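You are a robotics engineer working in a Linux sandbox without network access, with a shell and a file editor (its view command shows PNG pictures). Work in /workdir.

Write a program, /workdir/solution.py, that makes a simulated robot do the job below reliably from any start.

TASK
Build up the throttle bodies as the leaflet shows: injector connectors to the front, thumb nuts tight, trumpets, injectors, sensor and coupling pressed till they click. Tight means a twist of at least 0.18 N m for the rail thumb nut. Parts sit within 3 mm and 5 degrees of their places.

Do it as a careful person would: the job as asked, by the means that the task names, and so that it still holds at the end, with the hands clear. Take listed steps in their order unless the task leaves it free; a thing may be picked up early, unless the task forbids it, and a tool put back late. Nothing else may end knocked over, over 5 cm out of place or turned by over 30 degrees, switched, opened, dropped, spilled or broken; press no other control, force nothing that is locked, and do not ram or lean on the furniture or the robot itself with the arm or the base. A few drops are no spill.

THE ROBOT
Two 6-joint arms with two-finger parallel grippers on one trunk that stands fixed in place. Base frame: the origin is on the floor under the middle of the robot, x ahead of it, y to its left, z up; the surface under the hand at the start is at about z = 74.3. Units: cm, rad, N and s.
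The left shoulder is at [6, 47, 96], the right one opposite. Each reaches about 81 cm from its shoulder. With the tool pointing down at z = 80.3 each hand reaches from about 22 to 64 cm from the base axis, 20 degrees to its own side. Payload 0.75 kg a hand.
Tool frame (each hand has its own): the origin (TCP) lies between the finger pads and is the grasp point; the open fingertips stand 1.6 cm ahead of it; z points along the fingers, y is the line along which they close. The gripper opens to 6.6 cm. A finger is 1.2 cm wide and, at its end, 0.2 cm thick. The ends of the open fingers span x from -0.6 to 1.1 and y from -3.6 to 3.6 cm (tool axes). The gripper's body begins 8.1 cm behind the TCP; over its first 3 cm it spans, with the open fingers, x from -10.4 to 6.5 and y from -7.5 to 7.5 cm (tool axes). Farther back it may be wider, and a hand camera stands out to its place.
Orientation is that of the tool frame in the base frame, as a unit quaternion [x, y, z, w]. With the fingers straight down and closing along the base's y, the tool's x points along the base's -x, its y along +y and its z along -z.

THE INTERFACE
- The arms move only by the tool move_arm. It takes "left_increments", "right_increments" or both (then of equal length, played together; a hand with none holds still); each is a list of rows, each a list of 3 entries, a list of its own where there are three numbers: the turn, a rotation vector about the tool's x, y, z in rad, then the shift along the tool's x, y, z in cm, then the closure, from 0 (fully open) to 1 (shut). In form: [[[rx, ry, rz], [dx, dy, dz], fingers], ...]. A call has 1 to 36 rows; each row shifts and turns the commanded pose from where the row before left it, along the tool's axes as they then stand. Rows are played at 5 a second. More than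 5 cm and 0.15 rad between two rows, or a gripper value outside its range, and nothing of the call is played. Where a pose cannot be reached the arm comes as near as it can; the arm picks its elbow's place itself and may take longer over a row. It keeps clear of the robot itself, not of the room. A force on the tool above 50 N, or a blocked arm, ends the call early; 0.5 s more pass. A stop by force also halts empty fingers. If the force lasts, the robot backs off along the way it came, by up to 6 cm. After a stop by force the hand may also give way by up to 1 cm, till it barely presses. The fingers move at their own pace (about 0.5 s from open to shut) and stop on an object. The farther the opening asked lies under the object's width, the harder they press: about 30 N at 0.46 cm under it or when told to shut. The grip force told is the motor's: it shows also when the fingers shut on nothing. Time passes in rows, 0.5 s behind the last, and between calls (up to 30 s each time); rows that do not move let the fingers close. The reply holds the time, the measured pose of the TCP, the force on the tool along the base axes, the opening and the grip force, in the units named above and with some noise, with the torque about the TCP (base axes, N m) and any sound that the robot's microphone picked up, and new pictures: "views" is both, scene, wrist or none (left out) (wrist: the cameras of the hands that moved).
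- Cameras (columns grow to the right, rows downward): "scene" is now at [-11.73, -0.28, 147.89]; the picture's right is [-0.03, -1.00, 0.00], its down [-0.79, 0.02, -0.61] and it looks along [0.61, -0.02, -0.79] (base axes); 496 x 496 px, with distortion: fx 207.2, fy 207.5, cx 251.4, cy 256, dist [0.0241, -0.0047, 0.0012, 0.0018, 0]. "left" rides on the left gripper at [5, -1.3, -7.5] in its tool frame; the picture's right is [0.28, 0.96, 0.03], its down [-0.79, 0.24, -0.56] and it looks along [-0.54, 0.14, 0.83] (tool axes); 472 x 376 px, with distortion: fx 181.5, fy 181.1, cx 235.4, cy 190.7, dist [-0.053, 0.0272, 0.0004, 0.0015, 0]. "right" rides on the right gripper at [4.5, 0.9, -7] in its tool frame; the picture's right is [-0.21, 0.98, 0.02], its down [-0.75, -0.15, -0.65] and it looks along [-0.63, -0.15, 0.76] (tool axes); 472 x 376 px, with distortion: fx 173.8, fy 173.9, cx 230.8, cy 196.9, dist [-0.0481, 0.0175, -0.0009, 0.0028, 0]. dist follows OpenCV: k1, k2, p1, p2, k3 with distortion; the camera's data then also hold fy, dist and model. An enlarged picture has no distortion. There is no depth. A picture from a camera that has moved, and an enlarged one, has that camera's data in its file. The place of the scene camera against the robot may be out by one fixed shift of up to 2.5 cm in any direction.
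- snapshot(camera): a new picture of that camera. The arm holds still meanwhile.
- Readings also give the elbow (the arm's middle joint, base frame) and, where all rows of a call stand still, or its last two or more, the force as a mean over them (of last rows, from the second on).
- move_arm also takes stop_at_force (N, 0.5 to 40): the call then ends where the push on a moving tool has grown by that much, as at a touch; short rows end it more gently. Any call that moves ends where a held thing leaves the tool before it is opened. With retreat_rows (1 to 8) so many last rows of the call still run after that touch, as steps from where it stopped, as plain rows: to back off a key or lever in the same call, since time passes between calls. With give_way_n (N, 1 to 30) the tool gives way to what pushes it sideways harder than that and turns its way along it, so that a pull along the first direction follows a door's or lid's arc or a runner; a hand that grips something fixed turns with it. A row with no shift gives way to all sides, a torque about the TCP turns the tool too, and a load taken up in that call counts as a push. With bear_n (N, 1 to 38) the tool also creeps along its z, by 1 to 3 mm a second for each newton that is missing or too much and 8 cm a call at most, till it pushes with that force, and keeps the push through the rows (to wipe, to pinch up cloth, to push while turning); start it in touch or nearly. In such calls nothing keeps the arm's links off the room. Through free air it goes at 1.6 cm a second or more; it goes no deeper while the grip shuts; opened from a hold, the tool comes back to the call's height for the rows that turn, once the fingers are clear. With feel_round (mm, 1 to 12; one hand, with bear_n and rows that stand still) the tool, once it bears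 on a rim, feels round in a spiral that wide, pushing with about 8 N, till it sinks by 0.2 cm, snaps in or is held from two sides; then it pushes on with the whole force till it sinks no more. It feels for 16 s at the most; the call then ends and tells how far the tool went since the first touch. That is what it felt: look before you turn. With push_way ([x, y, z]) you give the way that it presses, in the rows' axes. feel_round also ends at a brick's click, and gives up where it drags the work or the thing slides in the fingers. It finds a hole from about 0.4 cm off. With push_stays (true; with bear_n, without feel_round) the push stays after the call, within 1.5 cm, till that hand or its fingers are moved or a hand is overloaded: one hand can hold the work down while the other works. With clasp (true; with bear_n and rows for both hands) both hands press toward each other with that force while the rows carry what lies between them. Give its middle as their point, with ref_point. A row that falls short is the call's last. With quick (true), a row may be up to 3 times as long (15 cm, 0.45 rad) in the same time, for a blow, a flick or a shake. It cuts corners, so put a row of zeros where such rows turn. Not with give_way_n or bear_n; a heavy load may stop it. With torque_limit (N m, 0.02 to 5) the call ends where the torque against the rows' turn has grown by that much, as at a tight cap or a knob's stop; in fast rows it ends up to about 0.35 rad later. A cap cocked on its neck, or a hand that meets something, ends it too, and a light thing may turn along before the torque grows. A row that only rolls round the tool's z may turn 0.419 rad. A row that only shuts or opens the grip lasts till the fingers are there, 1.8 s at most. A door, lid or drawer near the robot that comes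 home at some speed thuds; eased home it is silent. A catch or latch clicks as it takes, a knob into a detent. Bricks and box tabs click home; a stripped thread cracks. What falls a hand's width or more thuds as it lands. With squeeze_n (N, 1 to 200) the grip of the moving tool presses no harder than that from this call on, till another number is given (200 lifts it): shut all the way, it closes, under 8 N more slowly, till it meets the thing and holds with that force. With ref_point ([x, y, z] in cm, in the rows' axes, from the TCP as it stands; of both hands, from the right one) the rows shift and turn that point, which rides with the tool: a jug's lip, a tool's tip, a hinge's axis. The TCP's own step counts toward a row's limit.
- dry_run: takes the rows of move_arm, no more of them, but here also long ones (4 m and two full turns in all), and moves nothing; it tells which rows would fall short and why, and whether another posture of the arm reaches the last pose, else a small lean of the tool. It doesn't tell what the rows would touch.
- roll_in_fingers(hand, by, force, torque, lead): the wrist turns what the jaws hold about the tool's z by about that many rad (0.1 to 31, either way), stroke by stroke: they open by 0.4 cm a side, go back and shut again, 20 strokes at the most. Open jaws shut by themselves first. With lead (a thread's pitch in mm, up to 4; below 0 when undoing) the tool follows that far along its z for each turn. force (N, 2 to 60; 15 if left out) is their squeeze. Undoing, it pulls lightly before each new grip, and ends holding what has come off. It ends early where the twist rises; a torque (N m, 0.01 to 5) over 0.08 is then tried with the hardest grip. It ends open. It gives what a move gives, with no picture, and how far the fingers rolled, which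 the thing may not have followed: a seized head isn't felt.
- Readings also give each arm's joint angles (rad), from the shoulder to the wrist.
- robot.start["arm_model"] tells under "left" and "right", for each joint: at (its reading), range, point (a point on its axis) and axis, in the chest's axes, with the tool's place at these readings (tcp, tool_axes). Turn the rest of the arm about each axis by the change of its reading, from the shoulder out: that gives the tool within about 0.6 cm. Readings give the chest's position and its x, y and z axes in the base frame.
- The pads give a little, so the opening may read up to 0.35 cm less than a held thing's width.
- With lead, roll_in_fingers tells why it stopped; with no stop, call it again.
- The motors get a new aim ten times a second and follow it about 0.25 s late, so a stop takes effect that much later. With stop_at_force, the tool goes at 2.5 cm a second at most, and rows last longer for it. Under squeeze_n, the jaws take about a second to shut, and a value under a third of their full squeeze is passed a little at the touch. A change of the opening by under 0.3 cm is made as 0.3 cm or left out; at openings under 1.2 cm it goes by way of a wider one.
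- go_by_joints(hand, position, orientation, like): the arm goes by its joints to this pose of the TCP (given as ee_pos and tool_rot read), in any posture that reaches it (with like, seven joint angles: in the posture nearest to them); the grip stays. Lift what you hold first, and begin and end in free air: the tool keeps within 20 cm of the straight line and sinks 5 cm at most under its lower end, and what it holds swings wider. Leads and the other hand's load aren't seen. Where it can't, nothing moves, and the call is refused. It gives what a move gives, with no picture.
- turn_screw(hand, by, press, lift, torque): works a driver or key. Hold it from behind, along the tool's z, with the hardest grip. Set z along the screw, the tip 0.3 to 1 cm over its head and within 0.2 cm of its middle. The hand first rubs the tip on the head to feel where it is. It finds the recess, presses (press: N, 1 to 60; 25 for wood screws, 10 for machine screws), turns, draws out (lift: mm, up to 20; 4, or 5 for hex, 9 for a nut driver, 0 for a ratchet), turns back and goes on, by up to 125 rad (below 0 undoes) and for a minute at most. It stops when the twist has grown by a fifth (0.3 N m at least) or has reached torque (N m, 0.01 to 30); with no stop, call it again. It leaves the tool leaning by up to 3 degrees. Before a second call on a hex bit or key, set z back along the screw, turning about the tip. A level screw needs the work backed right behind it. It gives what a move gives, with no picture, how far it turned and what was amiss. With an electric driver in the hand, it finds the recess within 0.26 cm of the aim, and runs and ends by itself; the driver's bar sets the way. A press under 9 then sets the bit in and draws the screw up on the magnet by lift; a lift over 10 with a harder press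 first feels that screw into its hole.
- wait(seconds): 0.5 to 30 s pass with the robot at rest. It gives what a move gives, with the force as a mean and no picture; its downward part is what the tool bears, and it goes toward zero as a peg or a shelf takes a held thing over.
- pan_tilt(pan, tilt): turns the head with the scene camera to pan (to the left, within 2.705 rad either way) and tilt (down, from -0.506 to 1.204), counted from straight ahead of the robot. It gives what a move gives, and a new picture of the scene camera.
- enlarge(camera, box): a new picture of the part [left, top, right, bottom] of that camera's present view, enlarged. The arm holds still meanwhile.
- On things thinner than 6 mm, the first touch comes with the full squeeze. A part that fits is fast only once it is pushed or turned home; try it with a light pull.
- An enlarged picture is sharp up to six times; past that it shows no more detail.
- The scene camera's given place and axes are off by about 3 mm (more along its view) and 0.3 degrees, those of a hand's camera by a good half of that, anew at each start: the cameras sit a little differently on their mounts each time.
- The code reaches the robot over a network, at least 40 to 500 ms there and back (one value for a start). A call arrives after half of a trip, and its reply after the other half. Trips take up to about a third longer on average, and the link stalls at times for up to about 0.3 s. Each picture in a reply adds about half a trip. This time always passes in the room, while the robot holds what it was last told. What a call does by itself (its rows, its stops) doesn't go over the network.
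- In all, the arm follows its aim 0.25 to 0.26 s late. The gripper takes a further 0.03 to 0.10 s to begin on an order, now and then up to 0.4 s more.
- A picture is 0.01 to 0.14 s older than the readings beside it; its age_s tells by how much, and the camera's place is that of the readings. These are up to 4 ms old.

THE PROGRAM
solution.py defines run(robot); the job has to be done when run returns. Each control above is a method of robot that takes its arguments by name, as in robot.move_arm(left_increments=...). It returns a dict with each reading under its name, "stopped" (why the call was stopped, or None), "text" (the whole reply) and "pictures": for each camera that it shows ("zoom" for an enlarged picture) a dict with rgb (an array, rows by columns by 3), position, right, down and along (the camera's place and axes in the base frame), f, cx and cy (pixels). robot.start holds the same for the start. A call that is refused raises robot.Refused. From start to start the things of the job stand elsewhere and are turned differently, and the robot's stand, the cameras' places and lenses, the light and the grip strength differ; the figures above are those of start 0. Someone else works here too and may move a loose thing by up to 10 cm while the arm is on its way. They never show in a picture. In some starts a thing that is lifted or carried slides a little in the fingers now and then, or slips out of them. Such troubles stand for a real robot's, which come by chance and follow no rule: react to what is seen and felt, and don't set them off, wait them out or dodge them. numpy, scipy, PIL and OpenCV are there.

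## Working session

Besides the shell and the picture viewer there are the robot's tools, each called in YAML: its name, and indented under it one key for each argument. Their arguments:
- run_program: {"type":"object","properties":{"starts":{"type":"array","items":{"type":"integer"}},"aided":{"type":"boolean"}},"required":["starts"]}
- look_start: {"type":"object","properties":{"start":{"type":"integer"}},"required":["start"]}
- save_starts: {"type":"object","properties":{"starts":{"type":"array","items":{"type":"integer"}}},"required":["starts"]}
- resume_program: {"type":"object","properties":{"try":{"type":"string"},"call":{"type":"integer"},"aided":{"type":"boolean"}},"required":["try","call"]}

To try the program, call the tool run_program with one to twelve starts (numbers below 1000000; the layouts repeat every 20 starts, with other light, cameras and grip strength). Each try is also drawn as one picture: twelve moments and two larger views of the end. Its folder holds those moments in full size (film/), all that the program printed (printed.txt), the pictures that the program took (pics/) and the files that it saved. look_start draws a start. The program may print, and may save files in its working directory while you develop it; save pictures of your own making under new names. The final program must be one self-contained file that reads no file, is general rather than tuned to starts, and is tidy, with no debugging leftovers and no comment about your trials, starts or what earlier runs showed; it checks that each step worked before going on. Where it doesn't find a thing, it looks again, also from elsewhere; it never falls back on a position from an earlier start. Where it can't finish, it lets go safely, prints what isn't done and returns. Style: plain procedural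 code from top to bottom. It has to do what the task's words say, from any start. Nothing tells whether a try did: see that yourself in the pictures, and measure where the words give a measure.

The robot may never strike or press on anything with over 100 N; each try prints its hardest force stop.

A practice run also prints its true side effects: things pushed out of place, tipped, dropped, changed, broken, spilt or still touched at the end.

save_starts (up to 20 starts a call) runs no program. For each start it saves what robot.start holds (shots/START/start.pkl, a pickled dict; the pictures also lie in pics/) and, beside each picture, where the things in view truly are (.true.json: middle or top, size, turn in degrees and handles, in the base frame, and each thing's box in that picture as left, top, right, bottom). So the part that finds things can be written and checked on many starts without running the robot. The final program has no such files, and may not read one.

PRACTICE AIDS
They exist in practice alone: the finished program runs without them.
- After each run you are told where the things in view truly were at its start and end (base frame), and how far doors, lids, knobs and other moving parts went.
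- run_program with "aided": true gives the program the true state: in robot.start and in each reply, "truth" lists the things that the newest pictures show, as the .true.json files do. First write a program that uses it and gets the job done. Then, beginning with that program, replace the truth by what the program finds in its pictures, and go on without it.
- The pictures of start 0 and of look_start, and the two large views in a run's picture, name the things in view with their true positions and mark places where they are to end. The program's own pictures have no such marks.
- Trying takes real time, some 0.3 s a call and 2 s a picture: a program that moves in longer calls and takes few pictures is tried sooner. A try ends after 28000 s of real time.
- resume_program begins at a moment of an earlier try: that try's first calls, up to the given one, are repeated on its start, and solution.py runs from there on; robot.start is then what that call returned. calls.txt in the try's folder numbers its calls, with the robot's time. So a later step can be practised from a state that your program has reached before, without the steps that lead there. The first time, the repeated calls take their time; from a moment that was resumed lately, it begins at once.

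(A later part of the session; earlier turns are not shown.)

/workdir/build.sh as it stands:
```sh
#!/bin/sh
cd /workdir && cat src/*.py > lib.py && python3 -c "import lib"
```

```bash
cd /workdir && ./build.sh && wc lib.py && awk 'length>120' lib.py | head && cat wrap.py && cat tr.sh cl.sh
```

```text
  2070  13166 100851 lib.py
import sys; sys.path.insert(0,'/workdir')
from dv import *
def run(robot): whole(robot)
#!/bin/sh
# tr.sh run from to [grep -v pattern]
awk -v a=$2 -v b=$3 '$1>=a && $1<=b' /workdir/runs/$1/trace.txt | grep -Ev "${4:-XXXX}" | sed -E 's/bring_part>//;s/settle>creep/sc/;s/ t[0-9]+ / /;s/\[ +/[/g;s/ +/ /g;s/ \]/]/g;s/tilt//;s/set_fingers/sf/;s/lower>creep/lo/;s/mount>//' | cut -c1-140
#!/bin/sh
# cl.sh run from to : compact call list
awk -v a=$2 -v b=$3 '$1>=a && $1<=b {k=$4; if(k=="enlarge") printf "%s ", $1; else if(k=="go_by_joints") printf "[G] "; else printf "."}' /workdir/runs/$1/calls.txt; echo
```

```bash
cd /workdir && cat src/h_handle.py
```

```text
# ---------------------------------------------------------------- handling

def see_load(hand):
    """Fits the held part afresh, since it may have slid or swung in the fingers. A ring has to show outside both."""
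    arm, tool = job.arms[hand], tool_pose(hand)
    part, part.pose = arm.load, held_pose(hand)
    if part.kind == 'ring':
        points = np.vstack([np.zeros((0, 3))] + rubber(close_up(hand, part, 1.5), centre_of(part)))
        ends = apply(tool, [(1, side * (finger_gap(hand) / 2 + 0.5), 1.3) for side in (1, -1)])
        pose, score = part.pose, all(np.sum(norm((points - end)[:, :2], axis=1) < 0.6) > 10 for end in ends)
    else:
        spread = [0.25, 0.1, 0.25, 0.015, 0.1, 0.05]
        pose, score = match(close_up(hand, part), part.kind, [part.pose], 0.7, spread, tool[:3, :3])
        if score < SURE + 0.08:
            swings = [nudge(np.r_[0, 0, 0, angle * DEG * tool[:3, 1]], apply(tool, (0.3, 0, 1))) @ part.pose
                      for angle in sorted(range(-48, 49, 8), key=abs)]
            swung, better = match(close_up(hand, part, 1.5), part.kind, swings, 1.5, spread, tool[:3, :3])
            if better > score + 0.05:
                pose, score = swung, better
    if score < SURE - 0.07 or finger_gap(hand) < 0.3:
        raise Trouble(f'the {part.kind} is not in the fingers as it should be')
    part.pose, arm.grasp = pose, inverse(pose) @ tool


def slide_rail(picture, pose, least=0.0):
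    """The rail's long edges do not tell where it is lengthwise; gives the pose slid to where it covers most red."""
    line = np.array(list(product(np.arange(-25, 25, 0.125), (-0.55, 0.55), [2.1]))) * job.scale
    line = line[in_view(picture, shape_of('rail'), pose, line)]
    red = at_pixels(colour_maps(picture)['r'], project(picture, apply(pose, line))) - 0.3
    gains = {x: red[abs(line[:, 0] - x) < 12.8 * job.scale].sum() - 0.4 * abs(x) for x in np.arange(-12, 12, 0.25)}
    slide = max(gains, key=gains.get)
    return pose @ shift(x=slide * (abs(slide) > least))


def see_rail(hand):
    """The hand's camera looks along the held rail, so the head's tells where it is lengthwise against the bank."""
    arm, tool = job.arms[hand], tool_pose(hand)
    across = close_up('scene', job.bank)
    seen, _ = match(across, 'bank', [level(job.bank.pose)], 1.0, [0.5, 0.5, 0.1, 0.002, 0.002, 0.05])
    across.pose = job.bank.pose @ inverse(seen) @ across.pose
    pose = slide_rail(screen(across, arm.load), arm.load.pose)
    pose, _, _ = fit([across, close_up(hand, arm.load)], shape_of('rail'), pose, [1, 0.1, 0.2, 0.015, 0.06, 0.03],
                     tool[:3, :3], reaches=(14, 12, 10, 8, 6, 4, 3, 2, 2))
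    arm.load.pose, arm.grasp = pose, inverse(pose) @ tool


def see_loose(hand, part):
    """Fits a loose part afresh from close by, and makes sure that it lies where and how it was thought to."""
    picture, was, place = close_up(hand, part, 1.2), part.pose[2, 2], centre_of(part)
    spread = [0.8, 0.8, 0.3, 0.01, 0.01, 0.15]
    if part.kind == 'rail':
        part.pose = slide_rail(picture, match(picture, 'rail', [part.pose], 1.5, spread)[0], 1.5)
    guesses = [shift(z=rise) @ part.pose for rise in (0, 0.6, -0.6)]
    guesses += [shift(*centre_of(part)[:2]) @ turn(z=bearing(part.pose[:, 0])) @ pose
                for pose in resting_poses(part.kind, job.table) if abs(pose[2, 2] - was) > 0.5]
    part.pose, score = match(picture, part.kind, guesses, 1.5, spread)
    if score < SURE:
        forget(part)
    if score < SURE or abs(part.pose[2, 2] - was) > 0.5 or norm(centre_of(part) - place) > 2.5:
        raise Trouble(f'the {part.kind} does not lie as it did')


def grip(way):
    """Takes hold of a part in a planned way, after a look at it from above."""
    part, data, hand, grasp, arm = way.part, way.data, way.hand, way.grasp, job.arms[way.hand]
    park(HANDS[hand == 'left'])
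    arm.closure = 1 - max(data.opening, 4.5) / OPEN
    back = unit(UP - (part.pose @ grasp)[:3, 2])
    travel(hand, backed_off(hand, part.pose @ grasp, 5 * back))
    if part.seat is None:
        see_loose(hand, part)
    else:
        see_bank(hand)
    arm.closure = 1 - data.opening / OPEN
    settle(hand, shift(*3 * back) @ part.pose @ grasp, within=0.3, slack=0.6)
    settle(hand, shift(*(data.bite + 0.7) * back) @ part.pose @ grasp, within=0.2, slack=0.3)
    if part.kind == 'ring':
        lower(hand, part.pose, grasp, -1.5)
    else:
        settle(hand, part.pose @ grasp, within=0.15)
    if part.kind == 'ring' or touching(hand):
        relax(hand)
    for squeeze in (4, 20) if data is STEM else [200]:
        set_fingers(hand, data.width * job.scale if part.kind == 'ring' else 0, squeeze)
    if abs(finger_gap(hand) + 0.15 - data.width * job.scale) > 0.55 or finger_gap(hand) < 0.3:
        if part.seat is None:
            forget(part)
        raise Trouble(f'the fingers missed the {part.kind}')
    arm.load, part.seat = part, None
    arm.grasp = grasp if part.kind == 'ring' else inverse(part.pose) @ tool_pose(hand)


def strain(hand, depth, most=37):
    """Pushes straight down, harder and harder, until something clicks or the hand has sunk by the depth; then eases.

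    With a depth below zero it pulls up until something pops off.
    """
    rest, start = job.arms[hand].aim, tool_pose(hand)[2, 3]
    give = np.sign(depth) * jacobian(hand, read_joints(hand), FINGERTIP)[2] / 100 / STIFFNESS
    for force in range(3, 60, 3):
        gone = (start - tool_pose(hand)[2, 3]) / depth
        if job.fastened == (depth > 0) or norm(job.reply[hand + '_contact_force']) > most or gone > 1:
            break
        command(hand, [rest - force * give] * 3)
    relax(hand)


def pick(way):
    """Grips a part, lifts it and checks that it came along. One that stays fast in its seat is let go again."""
    hand, part, seat = way.hand, way.part, way.part.seat
    grip(way)
    lifted = shift(z=4 if part.kind == 'ring' else max(2.5, way.data.entry + 1)) @ tool_pose(hand)
    if seat is not None and job.fastened:
        part.seat, job.stuck = seat, True
        strain(hand, -1.5)
        if job.fastened:
            creep(hand, part.pose @ job.arms[hand].grasp)
            draw_off(hand, way.data.opening)
            raise Trouble(f'the {part.kind} does not come off its seat')
        part.seat, job.stuck = None, False
    creep(hand, lifted)
    see_load(hand)


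def lower(hand, goal, grasp, least=-0.6):
    """Lowers a frame that rides with the tool toward a pose until it bears on something; gives its height there.

    After the first stretch it is no longer steered, but left to what guides it.
    """
    heights = [np.inf, np.inf]
    while True:
        heights.append((tool_pose(hand) @ inverse(grasp) - goal)[2, 3])
        if heights[-3] - heights[-1] < 0.12 or heights[-1] < least or touching(hand):
            return heights[-1]
        pose = tool_pose(hand) if heights[2] - heights[-1] > 1.5 else shift(z=heights[-1]) @ goal @ grasp
        creep(hand, shift(z=-0.35) @ pose, inverse(grasp)[:3, 3])


def line_up(hand, seat, planned):
    """Holds the load over its seat, allowing for how it is seen to have left the planned grasp."""
    arm, part = job.arms[hand], job.arms[hand].load
    rise = (PARTS[part.kind].entry * job.scale + 2) * UP
    for look in range(4):
        swing = norm(step_of(inverse(planned) @ arm.grasp)[3:])
        if swing > 8 * DEG and best_goal(hand, [(job.bank.pose @ seat, 0)]) is None:
            raise Trouble(f'the {part.kind} has swung in the fingers')
        above = backed_off(hand, job.bank.pose @ seat @ arm.grasp, rise)
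        (glide if norm((above - tool_pose(hand))[:2, 3]) < 4 else travel)(hand, above)
        part.pose = held_pose(hand)
        see_bank(hand)
        see_load(hand)
        if part.kind == 'rail':
            see_rail(hand)
        change = step_of(backed_off(hand, job.bank.pose @ seat @ arm.grasp, rise) @ inverse(above), above[:3, 3])
        if norm(change[3:5]) + (part.kind == 'rail') * norm(change[:2]) / HAND_LENGTH < (1.5 + look / 2) * DEG:
            break


def dab(hand, goal, number):
    """Sets the load down on its goal, or with each number farther beside it; tells whether it has entered.

    An injector stops short of home, as it cannot be turned any more once it has clicked. The rail has entered as soon
    as one end has, since it would jam on that stud if it were drawn back.
    """
    arm, part = job.arms[hand], job.arms[hand].load
    data, stride = PARTS[part.kind], 0.1 if part.kind == 'rail' else 0.06
    spot = shift(*stride * np.sqrt(number) * turn(z=2.4 * number)[:2, 0]) @ goal
    settle(hand, shift(z=data.entry * job.scale + 0.6) @ spot @ arm.grasp, inverse(arm.grasp)[:3, 3], 0.1, 0.2)
    height = lower(hand, spot, arm.grasp, 0.6 if part.kind == 'injector' else -0.6)
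    relax(hand)
    if job.fastened:
        return True
    see_load(hand)
    if part.kind != 'rail':
        return height < data.entered * job.scale and norm((part.pose - goal)[:2, 3]) < 0.65
    see_rail(hand)
    offset = inverse(goal) @ part.pose
    return min(height, offset[2, 3] - abs(offset[2, 0]) * STUD_X[0] + 0.2) < data.entered * job.scale


def draw_off(hand, gap):
    """Takes the strain off the arm, opens the fingers and draws them away."""
    relax(hand)
    job.arms[hand].load = None
    set_fingers(hand, gap)
    creep(hand, shift(*3.5 * unit(UP - tool_pose(hand)[:3, 2])) @ tool_pose(hand))


def shed_rail(hand, rail):
    """Looks whether the rail that was just let go clings to a finger, and if so levers it off against the table."""
    tool, picture = tool_pose(hand), close_up(hand, rail)
    lying, clinging = (match(picture, 'rail', [pose], 1.2, [0.4, 0.4, 0.3, 0.05, 0.05, 0.05])[1]
                       for pose in (rail.pose, held_pose(hand)))
    if clinging > max(lying, SURE - 0.1):
        for pitch in (0.3, -0.3):
            glide(hand, shift(z=-2) @ tool @ turn(y=pitch))
        glide(hand, tool)


def put_down(hand, shunned=(), hands=HANDS):
    """Sets the load down on the table; as it hangs in the fingers, if the arm cannot bring it into any goal's pose."""
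    part, grasp = job.arms[hand].load, job.arms[hand].grasp
    goals = free_goals(part, shunned, hands)
    as_held = shift(z=job.table - apply(part.pose, shape_of(part.kind).cloud)[:, 2].min()) @ part.pose
    goal = best_goal(hand, goals + [(shift(*(pose - as_held)[:2, 3]) @ as_held, cost + 50) for pose, cost in goals])
    if goal is None:
        raise Trouble(f'there is no free place for the {part.kind}')
    travel(hand, backed_off(hand, goal @ grasp, 2.5 * UP))
    settle(hand, shift(z=0.9) @ goal @ grasp, within=0.3, slack=0.3)
    if part.kind != 'ring':
        lower(hand, goal, grasp)
    part.pose = goal
    draw_off(hand, PARTS[part.kind].opening)
    if part.kind == 'rail':
        shed_rail(hand, part)


def tow(way):
    """Draws a far ring nearer just over the table, since leaning fingers keep no safe hold of it."""
    step = (way.goal - way.part.pose)[:3, 3]
    grip(way)
    start = tool_pose(way.hand)
    follow(way.hand, [joints_for(way.hand, shift(*k / 8 * step + min(k, 2) * 0.4 * UP) @ start) for k in range(1, 9)])
    way.part.pose = way.goal
    draw_off(way.hand, way.data.opening)


def insert(hand, seat):
    """Sets the load into or onto a seat on the bank and lets go; a round push fit is pressed home at once."""
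    part, planned = job.arms[hand].load, job.arms[hand].grasp
    for number in range(12):
        line_up(hand, seat, planned)
        goal, job.efforts = job.bank.pose @ seat, 0
        entered = dab(hand, goal, number)
        if entered and not job.fastened and part.kind not in ('injector', 'rail', 'nut'):
            strain(hand, max((held_pose(hand) - goal)[2, 3], 0) + 0.6)
            entered = job.fastened or (held_pose(hand) - goal)[2, 3] < 0.7
        if entered:
            part.pose = held_pose(hand)
            part.seat = seat if job.fastened else inverse(job.bank.pose) @ part.pose
            return draw_off(hand, PARTS[part.kind].opening)
    raise Trouble(f'the {part.kind} does not go onto its seat')
```

```bash
cd /workdir && cat src/i_fit.py
```

```text
# ---------------------------------------------------------------- work on mounted parts

# Per part: the height above its foot at which the fingertips work on it, and their opening on the way there.
HOLDS = {'sensor': (3.55, 2.6), 'injector': (4.72, 2.4), 'rail': (4, 3), 'nut': (0.9, 3.8), 'coupling': (2.55, 2.4),
         'short trumpet': (4.0, 0.7), 'long trumpet': (6.2, 0.7)}


def hover(hand, pose):
    """Holds a hand open above a pose over the bank, with the other hand out of the way."""
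    park(HANDS[hand == 'left'])
    job.arms[hand].closure = 1 - 5.5 / OPEN
    travel(hand, backed_off(hand, pose, 4.5 * UP))
    see_bank(hand)


def inspect(part, seat):
    """Holds the handier hand over a mounted part and sees how it sits; gives that hand and how it is to point."""
    (height, gap), spot, tree = HOLDS[part.kind], (job.bank.pose @ seat)[:3, 3], surroundings(part)
    tips = shift(*spot + height * job.scale * UP)
    options = [(hand, pointing(bearing(spot - SHOULDERS[hand]), lean * DEG, spin * DEG) @ shift(*-FINGERTIP))
               for hand, lean, spin in product(HANDS, range(0, 41, 8), (0, -40, 40, -80, 80))]
    costs = [posture_cost(hand, tips @ axes, gap, tree, {}) + 20 * (1 + axes[2, 2]) + norm(spot - SHOULDERS[hand]) / 99
             for hand, axes in options]
    if min(costs) == np.inf:
        raise Trouble(f'no hand reaches the {part.kind}')
    hand, axes = options[np.argmin(costs)]
    hover(hand, tips @ axes)
    picture, home = close_up(hand, part, 1.2), job.bank.pose @ seat
    guesses = [frame(part.pose[:3, :3], apply(home, rise * UP)) for rise in (1.6, 0.8, 0)] + [part.pose]
    if part.kind == 'rail':
        guesses = [home @ shift(z=2.3 * abs(perch)) @ turn(y=6 * DEG * perch) for perch in (0, 1, -1)] + [part.pose]
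    pose, score = match(picture, part.kind, guesses, 0.6, [0.07, 0.07, 0.7, 0.04, 0.04, 0.15])
    if score > SURE - 0.07:
        part.pose, part.seat = pose, inverse(job.bank.pose) @ pose
    elif not job.fastened:
        forget(part)
        raise Trouble(f'the {part.kind} is not on its seat')
    return hand, axes


def face_front(hand, injector, seat):
    """Grips an injector in its socket, turns it to face the front and tells whether it does.

    The grip is light at first, since a jolt may make the injector click, and then it turns no more.
    """
    spread = [0.2, 0.2, 0.3, 0.04, 0.04, 0.15]
    for squeeze in (4, 20):
        set_fingers(hand, 0, squeeze)
        error = 0.0
        for look in range(4):
            guesses = [injector.pose @ turn(z=-share * error) for share in (1, 0.5, 0)]
            injector.pose, score = match(close_up(hand, injector, 1.2), 'injector', guesses, 0.6, spread)
            error = bearing((inverse(job.bank.pose @ seat) @ injector.pose)[:, 0])
            if abs(error) < 1.2 * DEG or job.fastened or look == 3:
                break
            roll(hand, error)
    return abs(error) < 2.5 * DEG and score > SURE - 0.07 and finger_gap(hand) > 0.3


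def push_home(hand, axes, part, seat):
    """Presses a part home by its stem; a trumpet, which slides in a grip from outside, with fingers spread in it."""
    (height, gap), hollow = HOLDS[part.kind], 'trumpet' in part.kind
    tips = shift(*apply(part.pose, (height - 2.1 * hollow) * job.scale * UP))
    job.arms[hand].closure = 1 - gap * job.scale / OPEN
    settle(hand, shift(z=1.5 + hollow) @ tips @ axes, within=0.1, slack=0.3)
    settle(hand, tips @ axes, within=0.1)
    if part.kind != 'injector':
        set_fingers(hand, 2.6 * job.scale * hollow)
    if part.kind != 'injector' or face_front(hand, part, seat):
        strain(hand, 1.5)
        job.efforts += 1
    draw_off(hand, gap)


def ease_rail(rail, seat):
    """Nudges each end of the rail, the higher first, across its stud in case it is perched there, and pushes it down.

    Tells whether both ends are then felt to lie on their posts.
    """
    job.efforts, heights = job.efforts + 1, []
    for hand, x in sorted(zip(HANDS, sorted(STUD_X)), key=lambda pair: pair[1] * rail.seat[0, 2]):
        end, top = (seat @ shift(*np.array(point) * job.scale) for point in ((x, 0, 4.7), (0.82 * x, 0, 2)))
        ways = [pointing(way, lean) @ shift(*-FINGERTIP) for way, lean in product((0, np.pi), (0, 0.2, 0.4))]
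        axes = min(ways, key=lambda way: posture_cost(hand, job.bank.pose @ end @ way, 4.5, surroundings(rail), {}))
        hover(hand, job.bank.pose @ end @ axes)
        for side in (0.35, -0.35):
            settle(hand, job.bank.pose @ end @ shift(y=side) @ axes, within=0.15, slack=0.2)
            set_fingers(hand, PARTS['rail'].width * job.scale + 0.15)
            set_fingers(hand, 4.5)
        settle(hand, shift(z=4.6) @ job.bank.pose @ top @ axes, within=0.25, slack=0.3)
        set_fingers(hand, 0.4)
        height = lower(hand, job.bank.pose @ top, axes, -1)
        if height > 0.5:
            strain(hand, height - 0.3, 24)
            height = lower(hand, job.bank.pose @ top, axes, -1)
        heights.append(height)
        draw_off(hand, 0.4)
    return np.abs(heights).max() < 0.7


def over_neck(hand, seat, spin=0.0):
    """The tool's pose that has the wrist's axis in line with a neck and the fingertips level with its rim."""
    rim = apply(job.bank.pose @ seat, NECK * job.scale * UP)
    return shift(*rim) @ pointing(bearing(rim - SHOULDERS[hand]), 0, spin) @ shift(z=-FINGERTIP[2])


def neck_hands(seat):
    """The hands that reach a neck from straight above."""
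    hands = [hand for hand in HANDS if reachable(hand, shift(z=1) @ over_neck(hand, seat))]
    if not hands:
        raise Trouble('no hand reaches the neck')
    return hands


def sweep_ring(hand, pose):
    """Works a ring over its neck as a tyre lever would: the fingertips go round on the rim inside it."""
    settle(hand, shift(z=0.35) @ pose, within=0.1)
    set_fingers(hand, 3.3 * job.scale)
    lower(hand, pose, np.eye(4), -0.2)
    relax(hand)
    for angle in (-2.4, 2.4, 0):
        roll(hand, angle - read_joints(hand)[5], step=0.3)
    draw_off(hand, 2.2)


def place_ring(hand, seat):
    """Brings the held ring onto its neck."""
    ring = job.arms[hand].load
    travel(hand, backed_off(hand, over_neck(hand, seat), 2 * UP))
    see_bank(hand)
    see_load(hand)
    ring.seat = seat @ shift(z=NECK * job.scale)
    settle(hand, shift(z=1) @ over_neck(hand, seat), within=0.15, slack=0.3)
    sweep_ring(hand, over_neck(hand, seat))


def centre_ring(hand, offset, seat):
    """Reaches into a ring that lies askew on its neck, draws it to the middle and works it over the rim."""
    pose = over_neck(hand, seat)
    inside = shift(*np.clip(offset, -1.5, 1.5)) @ pose
    job.arms[hand].closure = 1 - PARTS['ring'].opening / OPEN
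    glide(hand, backed_off(hand, inside, 3 * UP))
    settle(hand, shift(z=1.6) @ inside, within=0.2, slack=0.3)
    settle(hand, shift(z=0.55) @ inside, within=0.3)
    sweep_ring(hand, pose)


def check_ring(ring, seat):
    """Tells whether a ring lies round its neck and clear of the rim. One that lies askew is worked on again."""
    hand = nearest_hand(centre_of(ring), neck_hands(seat))
    hover(hand, shift(z=1) @ over_neck(hand, seat))
    rim = apply(job.bank.pose @ seat, NECK * job.scale * UP)
    points = (np.vstack([rim] + rubber(zoom(hand, rim, 4.5), rim)) - rim)[:, :2]
    radii = norm(points, axis=1) / job.scale
    if np.sum(abs(radii - 1.65) < 0.15) > 15:
        centre_ring(hand, (points[radii < 4].min(0) + points[radii < 4].max(0)) / 2, seat)
        return False
    if np.sum(abs(radii - 2.3) < 0.4) < 150:
        forget(ring)
        raise Trouble('the ring is not on its neck')
    return True


def tighten(hand, seat):
    """Runs a nut down its stud stroke by stroke, and tells whether the twist has risen to well over 0.18 N m."""
    spot = apply(job.bank.pose @ seat, HOLDS['nut'][0] * UP)
    pose = shift(*spot) @ pointing(bearing(spot - SHOULDERS[hand]), 0, -2.5) @ shift(z=-FINGERTIP[2])
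    if not reachable(hand, pose):
        raise Trouble('no hand reaches the nut from straight above')
    job.arms[hand].closure = 1 - HOLDS['nut'][1] / OPEN
    follow(hand, [joints_for(hand, backed_off(hand, pose, 3.5 * UP))])
    settle(hand, shift(z=2.2) @ pose, np.zeros(3), within=0.15, slack=0.3)
    settle(hand, pose, np.zeros(3), within=0.1)
    running, gain = [], 0.0
    for _ in range(14):
        set_fingers(hand, 0)
        try:
            roll(hand, 2.2 - read_joints(hand)[5], step=0.25, torque_limit=0.12)
            running.append(twist(hand))
        except Trouble:
            if 'torque' not in str(job.reply['stopped']):
                raise
            for _ in range(12):
                gain = max(gain, twist(hand) - np.median(running[:5] or [0.07]))
                if gain > 0.28 or read_joints(hand)[5] > HIGHEST[5] - 0.1:
                    break
                roll(hand, 0.05)
            roll(hand, -0.04)
        set_fingers(hand, HOLDS['nut'][1])
        if gain > 0.28:
            break
        roll(hand, -2.5 - read_joints(hand)[5])
    glide(hand, shift(z=4) @ tool_pose(hand))
    anchor(hand)
    return gain > 0.2


# ---------------------------------------------------------------- drawing the bank within reach

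WORK_SPOT = np.array([25.5, -4.5])  # from the point between the shoulders


def bank_path(delay):
    """Poses from the bank's place to the work spot; with a delay it comes forward before it goes aside and turns."""
    goal = shift(*(shoulder('left') + shoulder('right'))[:2] / 2 + WORK_SPOT, job.table) @ turn(z=-np.pi / 2)
    step = step_of(goal @ inverse(job.bank.pose), job.bank.pose[:3, 3])
    count = int((norm(step[:3]) + 12 * abs(step[5])) * (1 + delay / 2) / 0.8) + 2
    return [nudge(step * np.r_[share, [share ** (1 + delay)] * 5], job.bank.pose[:3, 3]) @ job.bank.pose
            for share in np.linspace(0, 1, count)]


def first_leg(path):
    """A long way is cut into legs, between which the hands take hold afresh."""
    return path[:int(len(path) / np.ceil(len(path) / 26))]


def swept_by(path):
    """The points of the table that the bank's plate passes over."""
    plate = np.array(list(product(np.linspace(-15, 15, 31), np.linspace(-6, 6, 13), [0]))) * job.scale
    return np.vstack([apply(pose, plate)[:, :2] for pose in path])


def post_grips(hand, path, *left_out):
    """The tool poses in which a hand holds its post of the bank all along a path, closing along the pull; or None."""
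    post = np.array([-np.sign(SHOULDERS[hand][1]) * STUD_X[0], RAIL_Y, 5.4]) * job.scale
    tree, best = surroundings(*left_out), (np.inf, None)
    first, pull = bearing(apply(path[0], post) - SHOULDERS[hand]), unit(apply(path[-1], post) - apply(path[0], post))
    for offset, lean in product(range(-90, 91, 10), range(0, 57, 8)):
        axes = pointing(first + offset * DEG, lean * DEG)
        poses = [shift(*apply(pose, post)) @ axes @ shift(x=-0.2) for pose in path]
        cost = posture_cost(hand, poses[0], 3.4, tree, {}) + 4 - 4 * (axes[:3, 1] @ pull) ** 2 - 3 * axes[2, 2]
        free = deck_room(hand, apply(poses[-1], hand_shape(3.8).cloud)) > 1.5
        if cost < best[0] and free and all(reachable(hand, pose) for pose in poses):
            best = cost, poses
    return best[1]


def slide_bank(delay):
    """Slides the bank over the table by its two posts."""
    grasps_of = {hand: inverse(job.bank.pose) @ post_grips(hand, first_leg(bank_path(delay)))[0] for hand in HANDS}
    for hand, grasp in grasps_of.items():
        job.arms[hand].closure = 1 - 3.4 / OPEN
        travel(hand, backed_off(hand, job.bank.pose @ grasp, 4 * UP))
        see_bank(hand)
        settle(hand, job.bank.pose @ grasp, within=0.12, slack=0.4)
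        set_fingers(hand, 0)
        if abs(finger_gap(hand) - 1.3) > 0.4:
            raise Trouble("the fingers missed the bank's post")
    move_bank(level(job.bank.pose))
    path, rows = first_leg(bank_path(delay)), {}
    for hand in HANDS:
        tool = tool_pose(hand)
        poses = [frame(tool[:3, :3], (pose @ inverse(path[0]) @ tool)[:3, 3]) for pose in path[1:]]
        rows[hand] = rows_for(hand, aims_for(hand, [joints_for(hand, pose) for pose in poses]), 4)
    play(rows)
    relax(*HANDS)
    left, right = (tool_pose(hand)[:2, 3] for hand in HANDS)
    move_bank(shift(*(left + right) / 2, job.table) @ turn(z=bearing(right - left)) @ shift(y=-RAIL_Y * job.scale))
    job.shaken = True
    for hand in HANDS:
        job.arms[hand].offsets = []
        set_fingers(hand, 3.8)
        glide(hand, shift(z=7) @ tool_pose(hand))


def slide_plan():
    """A way to slide the bank past the rack: its delay, the points swept and the parts that lie in the way."""
    loose = loose_parts()
    for delay in (0, 1, 3):
        path = bank_path(delay)
        lane, end = cKDTree(swept_by(path[3:])), cKDTree(swept_by(path[-1:]))
        grips = {hand: post_grips(hand, first_leg(path)) or post_grips(hand, first_leg(path), *loose) for hand in HANDS}
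        if not all(grips.values()):
            continue
        blockers = []
        for thing in loose + things_of('rack'):
            cloud = apply(thing.pose, shape_of(thing.kind).cloud[::10])
            room = min(clearance(hand, pose, 3.8, cKDTree(cloud)) for hand in HANDS for pose in grips[hand][::3])
            if room < 0.5 or distance(lane, cloud[:, :2]) < 1.2 or distance(end, cloud[:, :2], 4) < 3.5:
                blockers.append(thing)
        if all(thing.kind != 'rack' for thing in blockers):
            hands = [apply(pose, hand_shape(3.8).cloud) for hand in HANDS for pose in grips[hand][::3]]
            return delay, [swept_by(path)] + [cloud[cloud[:, 2] < job.table + 8, :2] for cloud in hands], blockers
    raise Trouble('the bank cannot be drawn nearer')
```

```bash
cd /workdir && cat src/j_run.py
```

```text
# ---------------------------------------------------------------- the job

# The leaflet's steps: each part and the place of its foot on the bank.
STEPS = ([('sensor', (-13.08, 3.0, 2.4))] + [('injector', (x, RAIL_Y, 2.4)) for x in BODY_X]
         + [('rail', (0, -3.28, 6.8)), ('nut', (-11.57, -3.34, 8.8)), ('nut', (11.5, -3.32, 8.8))]
         + [('coupling', (0, -3.33, 8.8))] + [('ring', (x, BODY_Y, 6.3)) for x in BODY_X[::-1]]
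         + [(size + ' trumpet', (x, BODY_Y, 7.0)) for size, x in zip(('short', 'long', 'short'), BODY_X[::-1])])


def holder():
    return next((hand for hand in HANDS if job.arms[hand].load), None)


def part_on(kind, seat):
    mounted = [part for part in things_of(kind) if part.seat is not None]
    return next((part for part in mounted if norm((part.seat - seat)[:2, 3]) < 3), None)


def set_aside(part, shunned=(), hands=HANDS):
    """Takes a part to a free place; if it is hemmed in, the nearest neighbour that may be in the hand's way instead."""
    if not holder():
        goals, place = free_goals(part, shunned, hands), centre_of(part)[:2]
        best = plan(part, goals)
        if best.cost == np.inf:
            best = plan(part, tow_goals(part) if part.kind == 'ring' else goals, far=True)
            if best.cost < np.inf and part.kind == 'ring':
                return tow(best)
        lane = place + np.arange(15)[:, None] * unit(shoulder(nearest_hand(place))[:2] - place)
        zone = cKDTree(np.vstack([lane + 6 * way for way in circle(6, 4)]))
        for other in sorted(loose_parts(), key=lambda thing: norm(footprint(thing) - place, axis=1).min()):
            if best.cost == np.inf and other is not part and distance(zone, footprint(other), 4) < 4:
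                shunned, hands = [*shunned, zone.data], HANDS
                best = plan(other, free_goals(other, shunned))
        if best.cost == np.inf:
            raise Trouble(f'no hand gets hold of the {part.kind}')
        pick(best)
    put_down(holder(), shunned, hands)


def bring_bank():
    """One round of drawing the bank to where both hands reach all its seats; tells whether it stands there."""
    survey(PARTS)
    if job.middle is None:
        job.middle = np.percentile([centre_of(thing)[1] for thing in job.things], (0, 100)).mean()
    if len(bank_path(0)) < 5:
        return True
    delay, swept, blockers = slide_plan()
    if blockers or holder():
        set_aside(max(blockers, key=lambda part: shape_of(part.kind).centre[2], default=None), swept)
    else:
        slide_bank(delay)
    return False


def bring_part(parts, seat):
    """Brings the handiest of some parts to a seat; if no grasp serves for that, nearer to a hand that could fit it."""
    part = parts[0]
    if not holder():
        best = min((plan(some, seat_goals(part.kind, seat)) for some in parts), key=lambda option: option.cost)
        if best.cost < np.inf:
            pick(best)
    goals, hand = seat_goals(part.kind, seat), holder()
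    goal = best_goal(hand, goals) if hand and job.arms[hand].load.kind == part.kind else None
    if goal is None:
        set_aside(part, hands=fitting_hands(part, goals) or HANDS)
    else:
        insert(hand, inverse(job.bank.pose) @ goal)


def bring_ring(rings, seat):
    """Brings the handiest ring to a neck, or else nearer to a hand that reaches the neck."""
    hands = neck_hands(seat)
    if not holder():
        best = min((plan(ring, [(ring.pose, 0)], hands) for ring in rings), key=lambda option: option.cost)
        if best.cost < np.inf:
            pick(best)
    if holder() in hands and job.arms[holder()].load.kind == 'ring':
        place_ring(holder(), seat)
    else:
        set_aside(min(rings, key=lambda ring: norm(centre_of(ring) - shoulder(hands[-1]))), hands=hands)


def mount(kind, seat):
    """One round of work on a seat; tells whether its part is home."""
    part = part_on(kind, seat)
    if part is None or job.shaken:
        survey()
    if len(bank_path(0)) > 12 and loose_parts('rail'):
        bring_bank()
        return False
    if part is None:
        if not loose_parts(kind):
            survey([kind])
        if not loose_parts(kind):
            raise Trouble(f'no {kind} is to be found')
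        (bring_ring if kind == 'ring' else bring_part)(loose_parts(kind), seat)
        return False
    if kind == 'ring':
        return check_ring(part, seat)
    if job.fastened and kind != 'injector':
        return True
    felt = (part.seat - seat)[2, 3]
    hand, axes = inspect(part, seat)
    height, tilt = (part.seat - seat)[2, 3], np.arccos(min(part.seat[2, 2], 1))
    spin = abs(bearing(part.seat[:, 0])) if kind == 'injector' else 0
    if kind == 'rail' and job.efforts < 3:
        return max(felt, height) < 0.8 and not job.efforts or ease_rail(part, seat)
    if job.fastened and spin < 4.5 * DEG:
        return True
    if job.fastened and job.stuck:
        print(f'The {kind} has clicked home {spin / DEG:.0f} degrees askew and cannot be pulled off.')
        return True
    if job.efforts > 9 and height < 0.4 and spin < 4.5 * DEG:
        print(f'No click was heard, but the {kind} is pressed fully down.')
        return True
    if job.fastened or kind == 'rail' or height > PARTS[kind].entered + 0.2 or tilt > 12 * DEG or spin > 25 * DEG:
        bring_part([part], seat)
    elif kind == 'nut':
        return tighten(hand, seat)
    else:
        push_home(hand, axes, part, seat)
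    return False


def recover(hand):
    """After a mishap: lets go of whatever is not safely held, and takes the hand up into free air."""
    arm = job.arms[hand]
    if tool_pose(hand)[2, 3] > job.table + 24 and arm.load is None:
        return anchor(hand)
    relax(hand)
    if arm.load and arm.load.seat is None:
        try:
            see_load(hand)
        except Trouble:
            if finger_gap(hand) > 0.5:
                put_down(hand)
            else:
                forget(arm.load)
            arm.load = None
    else:
        arm.load, squeeze = None, finger_gap(hand) - OPEN * (1 - arm.closure)
        set_fingers(hand, finger_gap(hand) + 1.5 * np.sign(squeeze) * (abs(squeeze) > 0.15))
    glide(hand, raised(hand, tool_pose(hand), np.clip(job.table + 18 - tool_pose(hand)[2, 3], 1, 8)))
    anchor(hand)


def persist(step, *arguments, rounds=18):
    """Repeats a round of work until it is done, recovering from mishaps; tells whether it got done."""
    for _ in range(rounds):
        try:
            if step(*arguments):
                return True
        except (Trouble, job.robot.Refused) as trouble:
            print(f'Trying again: {trouble}')
            job.shaken = True
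            for hand in HANDS:
                try:
                    recover(hand)
                except (Trouble, job.robot.Refused) as trouble:
                    print(f'While recovering: {trouble}')
    return False


def prepare():
    """Finds the bank and calibrates the arms on it."""
    clear_view()
    job.bank = Record(kind='bank', pose=find_bank(table_views()), seat=np.eye(4))
    job.things = [job.bank]
    calibrate()
    return True


def build(kind, place):
    seat, job.fastened, job.stuck = shift(*np.array(place) * job.scale), False, False
    if not persist(mount, kind, seat):
        return False
    part_on(kind, seat).seat = seat
    return True


def stand_back():
    """Sets down whatever is still held and takes both hands away."""
    if holder():
        put_down(holder())
    for hand in HANDS:
        park(hand)
    return True


def run(robot):
    set_up(robot)
    undone = list(STEPS)
    if persist(prepare, rounds=3) and persist(bring_bank):
        while undone and build(*undone[0]):
            undone.pop(0)
    if job.things:
        persist(stand_back, rounds=3)
    print('Not mounted: ' + ', '.join(kind for kind, _ in undone) if undone else 'All parts are mounted.')
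```

```bash
cd /workdir && cat src/a_geometry.py src/b_shapes.py
```

```text
"""Builds up the throttle body bank as its leaflet shows. Units: cm, rad, N; poses are 4 x 4 matrices.

The head camera finds the things, both arms are calibrated on the bank, and the hand cameras guide every grasp and
every fit by matching the shapes below to the pictures. World frame: the base frame as the head camera has it.
"""
from itertools import product
from types import SimpleNamespace as Record

import cv2
import numpy as np
from scipy.spatial import ConvexHull, cKDTree
from scipy.spatial.transform import Rotation

HANDS = ('left', 'right')
DEG = np.pi / 180
UP = np.array([0, 0, 1.0])
norm = np.linalg.norm
job = Record()


class Trouble(Exception):
    """A step did not come off."""


# ---------------------------------------------------------------- poses

def shift(x=0.0, y=0.0, z=0.0):
    pose = np.eye(4)
    pose[:3, 3] = x, y, z
    return pose


def turn(x=0.0, y=0.0, z=0.0):
    pose = np.eye(4)
    pose[:3, :3] = cv2.Rodrigues(np.array([x, y, z], float))[0]
    return pose


def frame(axes, origin):
    pose = shift(*origin)
    pose[:3, :3] = axes
    return pose


def inverse(pose):
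    return frame(pose[:3, :3].T, -pose[:3, :3].T @ pose[:3, 3])


def apply(pose, points):
    return np.asarray(points, float) @ pose[:3, :3].T + pose[:3, 3]


def nudge(step, pivot):
    """The motion that turns by step[3:] about the pivot and shifts by step[:3]."""
    return shift(*(pivot + step[:3])) @ turn(*step[3:]) @ shift(*-pivot)


def step_of(motion, pivot=np.zeros(3)):
    """The inverse of nudge."""
    return np.r_[apply(motion, pivot) - pivot, Rotation.from_matrix(motion[:3, :3]).as_rotvec()]


def unit(vector):
    return vector / (norm(vector, axis=-1, keepdims=True) + 1e-12)


def bearing(vector):
    return np.arctan2(vector[1], vector[0])


# ---------------------------------------------------------------- shapes
# A lathe is (x, y, profile); a profile point is (radius, height, colour of the stretch that ends there), and a
# capital colour marks a smooth point. A block is (eight corners, colour). Colours: k black, s silver or white,
# n brown, r red, o orange, a amber, y yellow, g green, b blue.

def box(xs, ys, zs, colour):
    return np.array(list(product(xs, ys, zs)), float), colour


def make_shape(lathes=(), blocks=(), scale=1.0, mesh=0.25):
    """Samples the edges, the outlines and the skin of a body."""
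    cones, edges, outline, skin, colours, hulls = [], [], [], [], [], []
    for x, y, profile in lathes:
        for k, (r1, z1, colour) in enumerate(profile):
            if r1 > 0 and colour.islower():
                edges += [(x + r1 * c, y + r1 * s, z1, -s, c, 0) for c, s in circle(r1, mesh / 3)]
            if k > 0:
                r0, z0 = profile[k - 1][:2]
                cones.append((x, y, r0, z0, r1, z1 + 1e-3 * (z0 == z1)))
                length = np.hypot(r1 - r0, z1 - z0)
                if z1 > z0:
                    outline += [(x, y, r0 + u * (r1 - r0), z0 + u * (z1 - z0), r1 - r0, z1 - z0)
                                for u in fractions(length, mesh / 3)]
                for u in fractions(length, mesh):
                    r = r0 + u * (r1 - r0)
                    skin += [(x + r * c, y + r * s, z0 + u * (z1 - z0)) for c, s in circle(r, mesh)]
                colours += [colour.lower()] * (len(skin) - len(colours))
    for corners, colour in blocks:
        hulls.append(np.unique(ConvexHull(corners * scale).equations.round(5), axis=0))
        for axis in range(3):
            ends = np.moveaxis(corners.reshape(2, 2, 2, 3), axis, 0).reshape(2, 4, 3)
            for a, b in zip(*ends) if colour.islower() else ():
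                edges += [(*(a + u * (b - a)), *(b - a)) for u in fractions(norm(b - a), mesh / 3)]
            for a, b, c, d in ends:
                for u in fractions(max(norm(b - a), norm(d - c)), mesh):
                    p, q = a + u * (b - a), c + u * (d - c)
                    skin += [p + v * (q - p) for v in fractions(norm(q - p), mesh)]
        colours += [colour] * (len(skin) - len(colours))
    edges, skin = np.array(edges) * scale, np.array(skin) * scale
    cloud = np.vstack([skin, edges[::3, :3]])
    centre = (cloud.min(0) + cloud.max(0)) / 2
    return Record(cones=np.reshape(cones, (-1, 6)) * scale, outline=np.reshape(outline, (-1, 6)) * scale, hulls=hulls,
                  edges=edges, skin=skin, colours=np.array(colours), cloud=cloud, centre=centre,
                  radius=norm(cloud - centre, axis=1).max(), mesh=mesh)


def fractions(length, mesh):
    count = max(1, round(length / mesh))
    return (np.arange(count) + 0.5) / count


def circle(radius, mesh):
    angles = 2 * np.pi * fractions(2 * np.pi * radius, mesh)
    return np.c_[np.cos(angles), np.sin(angles)]


def trumpet(height, colour):
    smooth = colour.upper()
    return [(0, 0, [(2.05, 0, colour), (2.3, 0, colour), (2.3, height - 1.2, smooth), (2.42, height - 0.6, smooth),
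                    (2.6, height - 0.2, smooth), (2.8, height - 0.2, colour), (2.8, height - 0.1, smooth),
                    (2.6, height, colour), (1.7, height - 1.0, smooth), (1.7, 1.0, colour), (2.05, 1.0, smooth),
                    (2.05, 0, smooth)])]


BODY_X, BODY_Y, RAIL_Y, STUD_X, SENSOR_XY = (7.5, 0, -7.5), 2.2, -3.4, (11.5, -11.5), (-13.0, 3.0)
BODY = [(2.68, 0.8, 's'), (2.68, 1.12, 's'), (2.5, 1.3, 'S'), (2.5, 6.22, 's'), (2.4, 6.32, 'S'), (1.98, 6.32, 'S'),
        (1.98, 7.87, 's'), (1.86, 8.0, 'S'), (1.62, 8.0, 's'), (1.62, 4.8, 'N'), (0, 4.8, 'y')]
SOCKET = [(1.21, 0.8, 's'), (1.21, 3.6, 's'), (0.42, 3.6, 's'), (0.42, 2.3, 'S'), (0, 2.3, 's')]
POST = [(0.7, 0.8, 's'), (0.7, 6.8, 's'), (0.25, 6.8, 'S'), (0.25, 10.4, 's'), (0, 10.4, 's')]
PLANS = {
    'bank': ([(x, BODY_Y, BODY) for x in BODY_X] + [(x, RAIL_Y, SOCKET) for x in BODY_X] + [(*SENSOR_XY, SOCKET)]
             + [(x, RAIL_Y, POST) for x in STUD_X],
             [box((-15, 15), (-5.96, 5.96), (0, 0.8), 'k'), box((10.8, 11.3), (0.2, 4.2), (2.7, 6.7), 'S')]
             + [box((x - 0.94, x + 0.94), (-2.48, 0), (0.8, 3.0), 's') for x in BODY_X]
             + [box((x - 1.4, x + 1.4), (1.34, 3.06), (2.3, 3.1), 's') for x in (-3.75, 3.75)]),
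    'rack': ([], [box((-9.6, 9.6), (-1.8, 1.8), (0.35, 1.8), 's'), box((-11, 11), (-1.7, 1.7), (0, 0.3), 'k')]),
    'sensor': ([(0, 0, [(0, 0, 's'), (0.33, 0, 's'), (0.33, 1.2, 'S'), (1.1, 1.2, 'k'), (1.1, 3.2, 'k'),
                        (0.9, 3.4, 'k'), (0.6, 3.4, 'k'), (0.6, 4.1, 'y'), (0.5, 4.2, 'y'), (0, 4.2, 'y')])], []),
    'injector': ([(0, 0, [(0, 0, 's'), (0.33, 0, 's'), (0.33, 1.2, 'S'), (0.8, 1.2, 's'), (0.8, 2.4, 's'),
                          (0.8, 4.1, 'g'), (0.7, 4.2, 'g'), (0.45, 4.2, 'g'), (0.45, 4.75, 's'), (0.45, 4.97, 'n'),
                          (0.45, 5.24, 's'), (0.3, 5.4, 's'), (0, 5.4, 's')])],
                 [box((-0.57, 0.57), (-1.9, -0.6), (2.83, 3.75), 'k')]),
    'rail': ([(0, 0, [(0.4, 2.0, 's'), (0.4, 3.1, 's'), (0.29, 3.2, 's'), (0, 3.2, 's')])]
             + [(x, 0, [(0.35, 2.01, 's'), (0, 2.01, 's')]) for x in STUD_X],
             [box((-12.78, 12.78), (-1, 1), (0, 2.0), 'r')]),
    'nut': ([(0, 0, [(0.33, 0, 'k'), (0.75, 0, 'k'), (0.75, 0.5, 'K'), (1.27, 0.5, 'k'), (1.27, 1.37, 'k'),
                     (1.0, 1.5, 'k'), (0.33, 1.5, 'k'), (0.33, 0, 'K')])], []),
    'coupling': ([(0, 0, [(0, 0, 's'), (0.42, 0, 'k'), (0.9, 0, 's'), (0.9, 0.37, 's'), (0.9, 1.15, 'k'),
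                          (0.9, 2.28, 's'), (0.79, 2.4, 's'), (0.54, 2.4, 's'), (0.54, 3.24, 'y'), (0.39, 3.4, 'y'),
                          (0, 3.4, 'y')])], []),
    'ring': ([(0, 0, [(2.03, 0, 'o'), (2.48, 0, 'o'), (2.48, 0.69, 'o'), (2.03, 0.69, 'o'), (2.03, 0, 'O')])], []),
    'short trumpet': (trumpet(4.0, 'b'), []),
    'long trumpet': (trumpet(6.2, 'a'), []),
}


def shape_of(kind):
    key = kind, round(job.scale, 4)
    if key not in job.shapes:
        mesh = 0.4 if kind in ('bank', 'rack') else 0.25 if kind == 'rail' or 'trumpet' in kind else 0.15
        job.shapes[key] = make_shape(*PLANS[kind], job.scale, mesh)
    return job.shapes[key]


def finger_shape(gap):
    """The tapered ends of the fingers, in the tool frame."""
    corners = np.array([(-1.83, 0.49, -3), (-0.16, 0.03, 1.616), (-1.83, 2.27, -3), (-0.16, 0.12, 1.616),
                        (1.7, 0.49, -3), (0.82, 0.03, 1.616), (1.7, 2.27, -3), (0.82, 0.12, 1.616)])
    key = 'fingers', round(gap, 2)
    if key not in job.shapes:
        job.shapes[key] = make_shape([], [((corners + (0, gap / 2, 0)) * (1, side, 1), 'k') for side in (1, -1)])
    return job.shapes[key]


def hidden(shape, points, eye):
    """Which of the points the shape hides from the eye, all in the shape's frame."""
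    ray, length = unit(eye - points), norm(eye - points, axis=1)
    x, y, r0, z0, r1, z1 = shape.cones.T
    px, py, pz = points[:, :1] - x, points[:, 1:2] - y, points[:, 2:] - z0
    slope = (r1 - r0) / (z1 - z0)
    radius, growth = r0 - 0.004 + slope * pz, slope * ray[:, 2:]
    a = ray[:, :1] ** 2 + ray[:, 1:2] ** 2 - growth ** 2 + 1e-12
    b = px * ray[:, :1] + py * ray[:, 1:2] - radius * growth
    disc = b * b - a * (px * px + py * py - radius ** 2)
    covered = np.zeros(len(points), bool)
    for sign in (1, -1):
        far = (sign * np.sqrt(np.maximum(disc, 0)) - b) / a
        along = (pz + far * ray[:, 2:]) / (z1 - z0)
        covered |= ((disc > 0) & (far > 0.06) & (far < length[:, None]) & (along > 0) & (along < 1)).any(1)
    for planes in shape.hulls:
        rate = ray @ planes[:, :3].T + 1e-12
        far = -(points @ planes[:, :3].T + planes[:, 3] + 0.005) / rate
        enter, leave = np.where(rate < 0, far, -1e9).max(1), np.where(rate > 0, far, 1e9).min(1)
        covered |= (leave > enter) & (leave > 0.03) & (enter < length)
    return covered


def contour(shape, eye, stride):
    """Points and tangents of a shape's edges and of the outline that it shows to the eye."""
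    x, y, r, z, dr, dz = shape.outline[::stride].T
    lean = (r + dr / dz * (eye[2] - z)) / np.hypot(eye[0] - x, eye[1] - y)
    parts = [shape.edges[::stride]]
    for side in (1, -1):
        angle = np.arctan2(eye[1] - y, eye[0] - x) + side * np.arccos(np.clip(lean, -1, 1))
        c, s = np.cos(angle), np.sin(angle)
        parts.append(np.c_[x + r * c, y + r * s, z, dr * c, dr * s, dz][abs(lean) < 1])
    parts = np.vstack(parts)
    return parts[:, :3], unit(parts[:, 3:])
```

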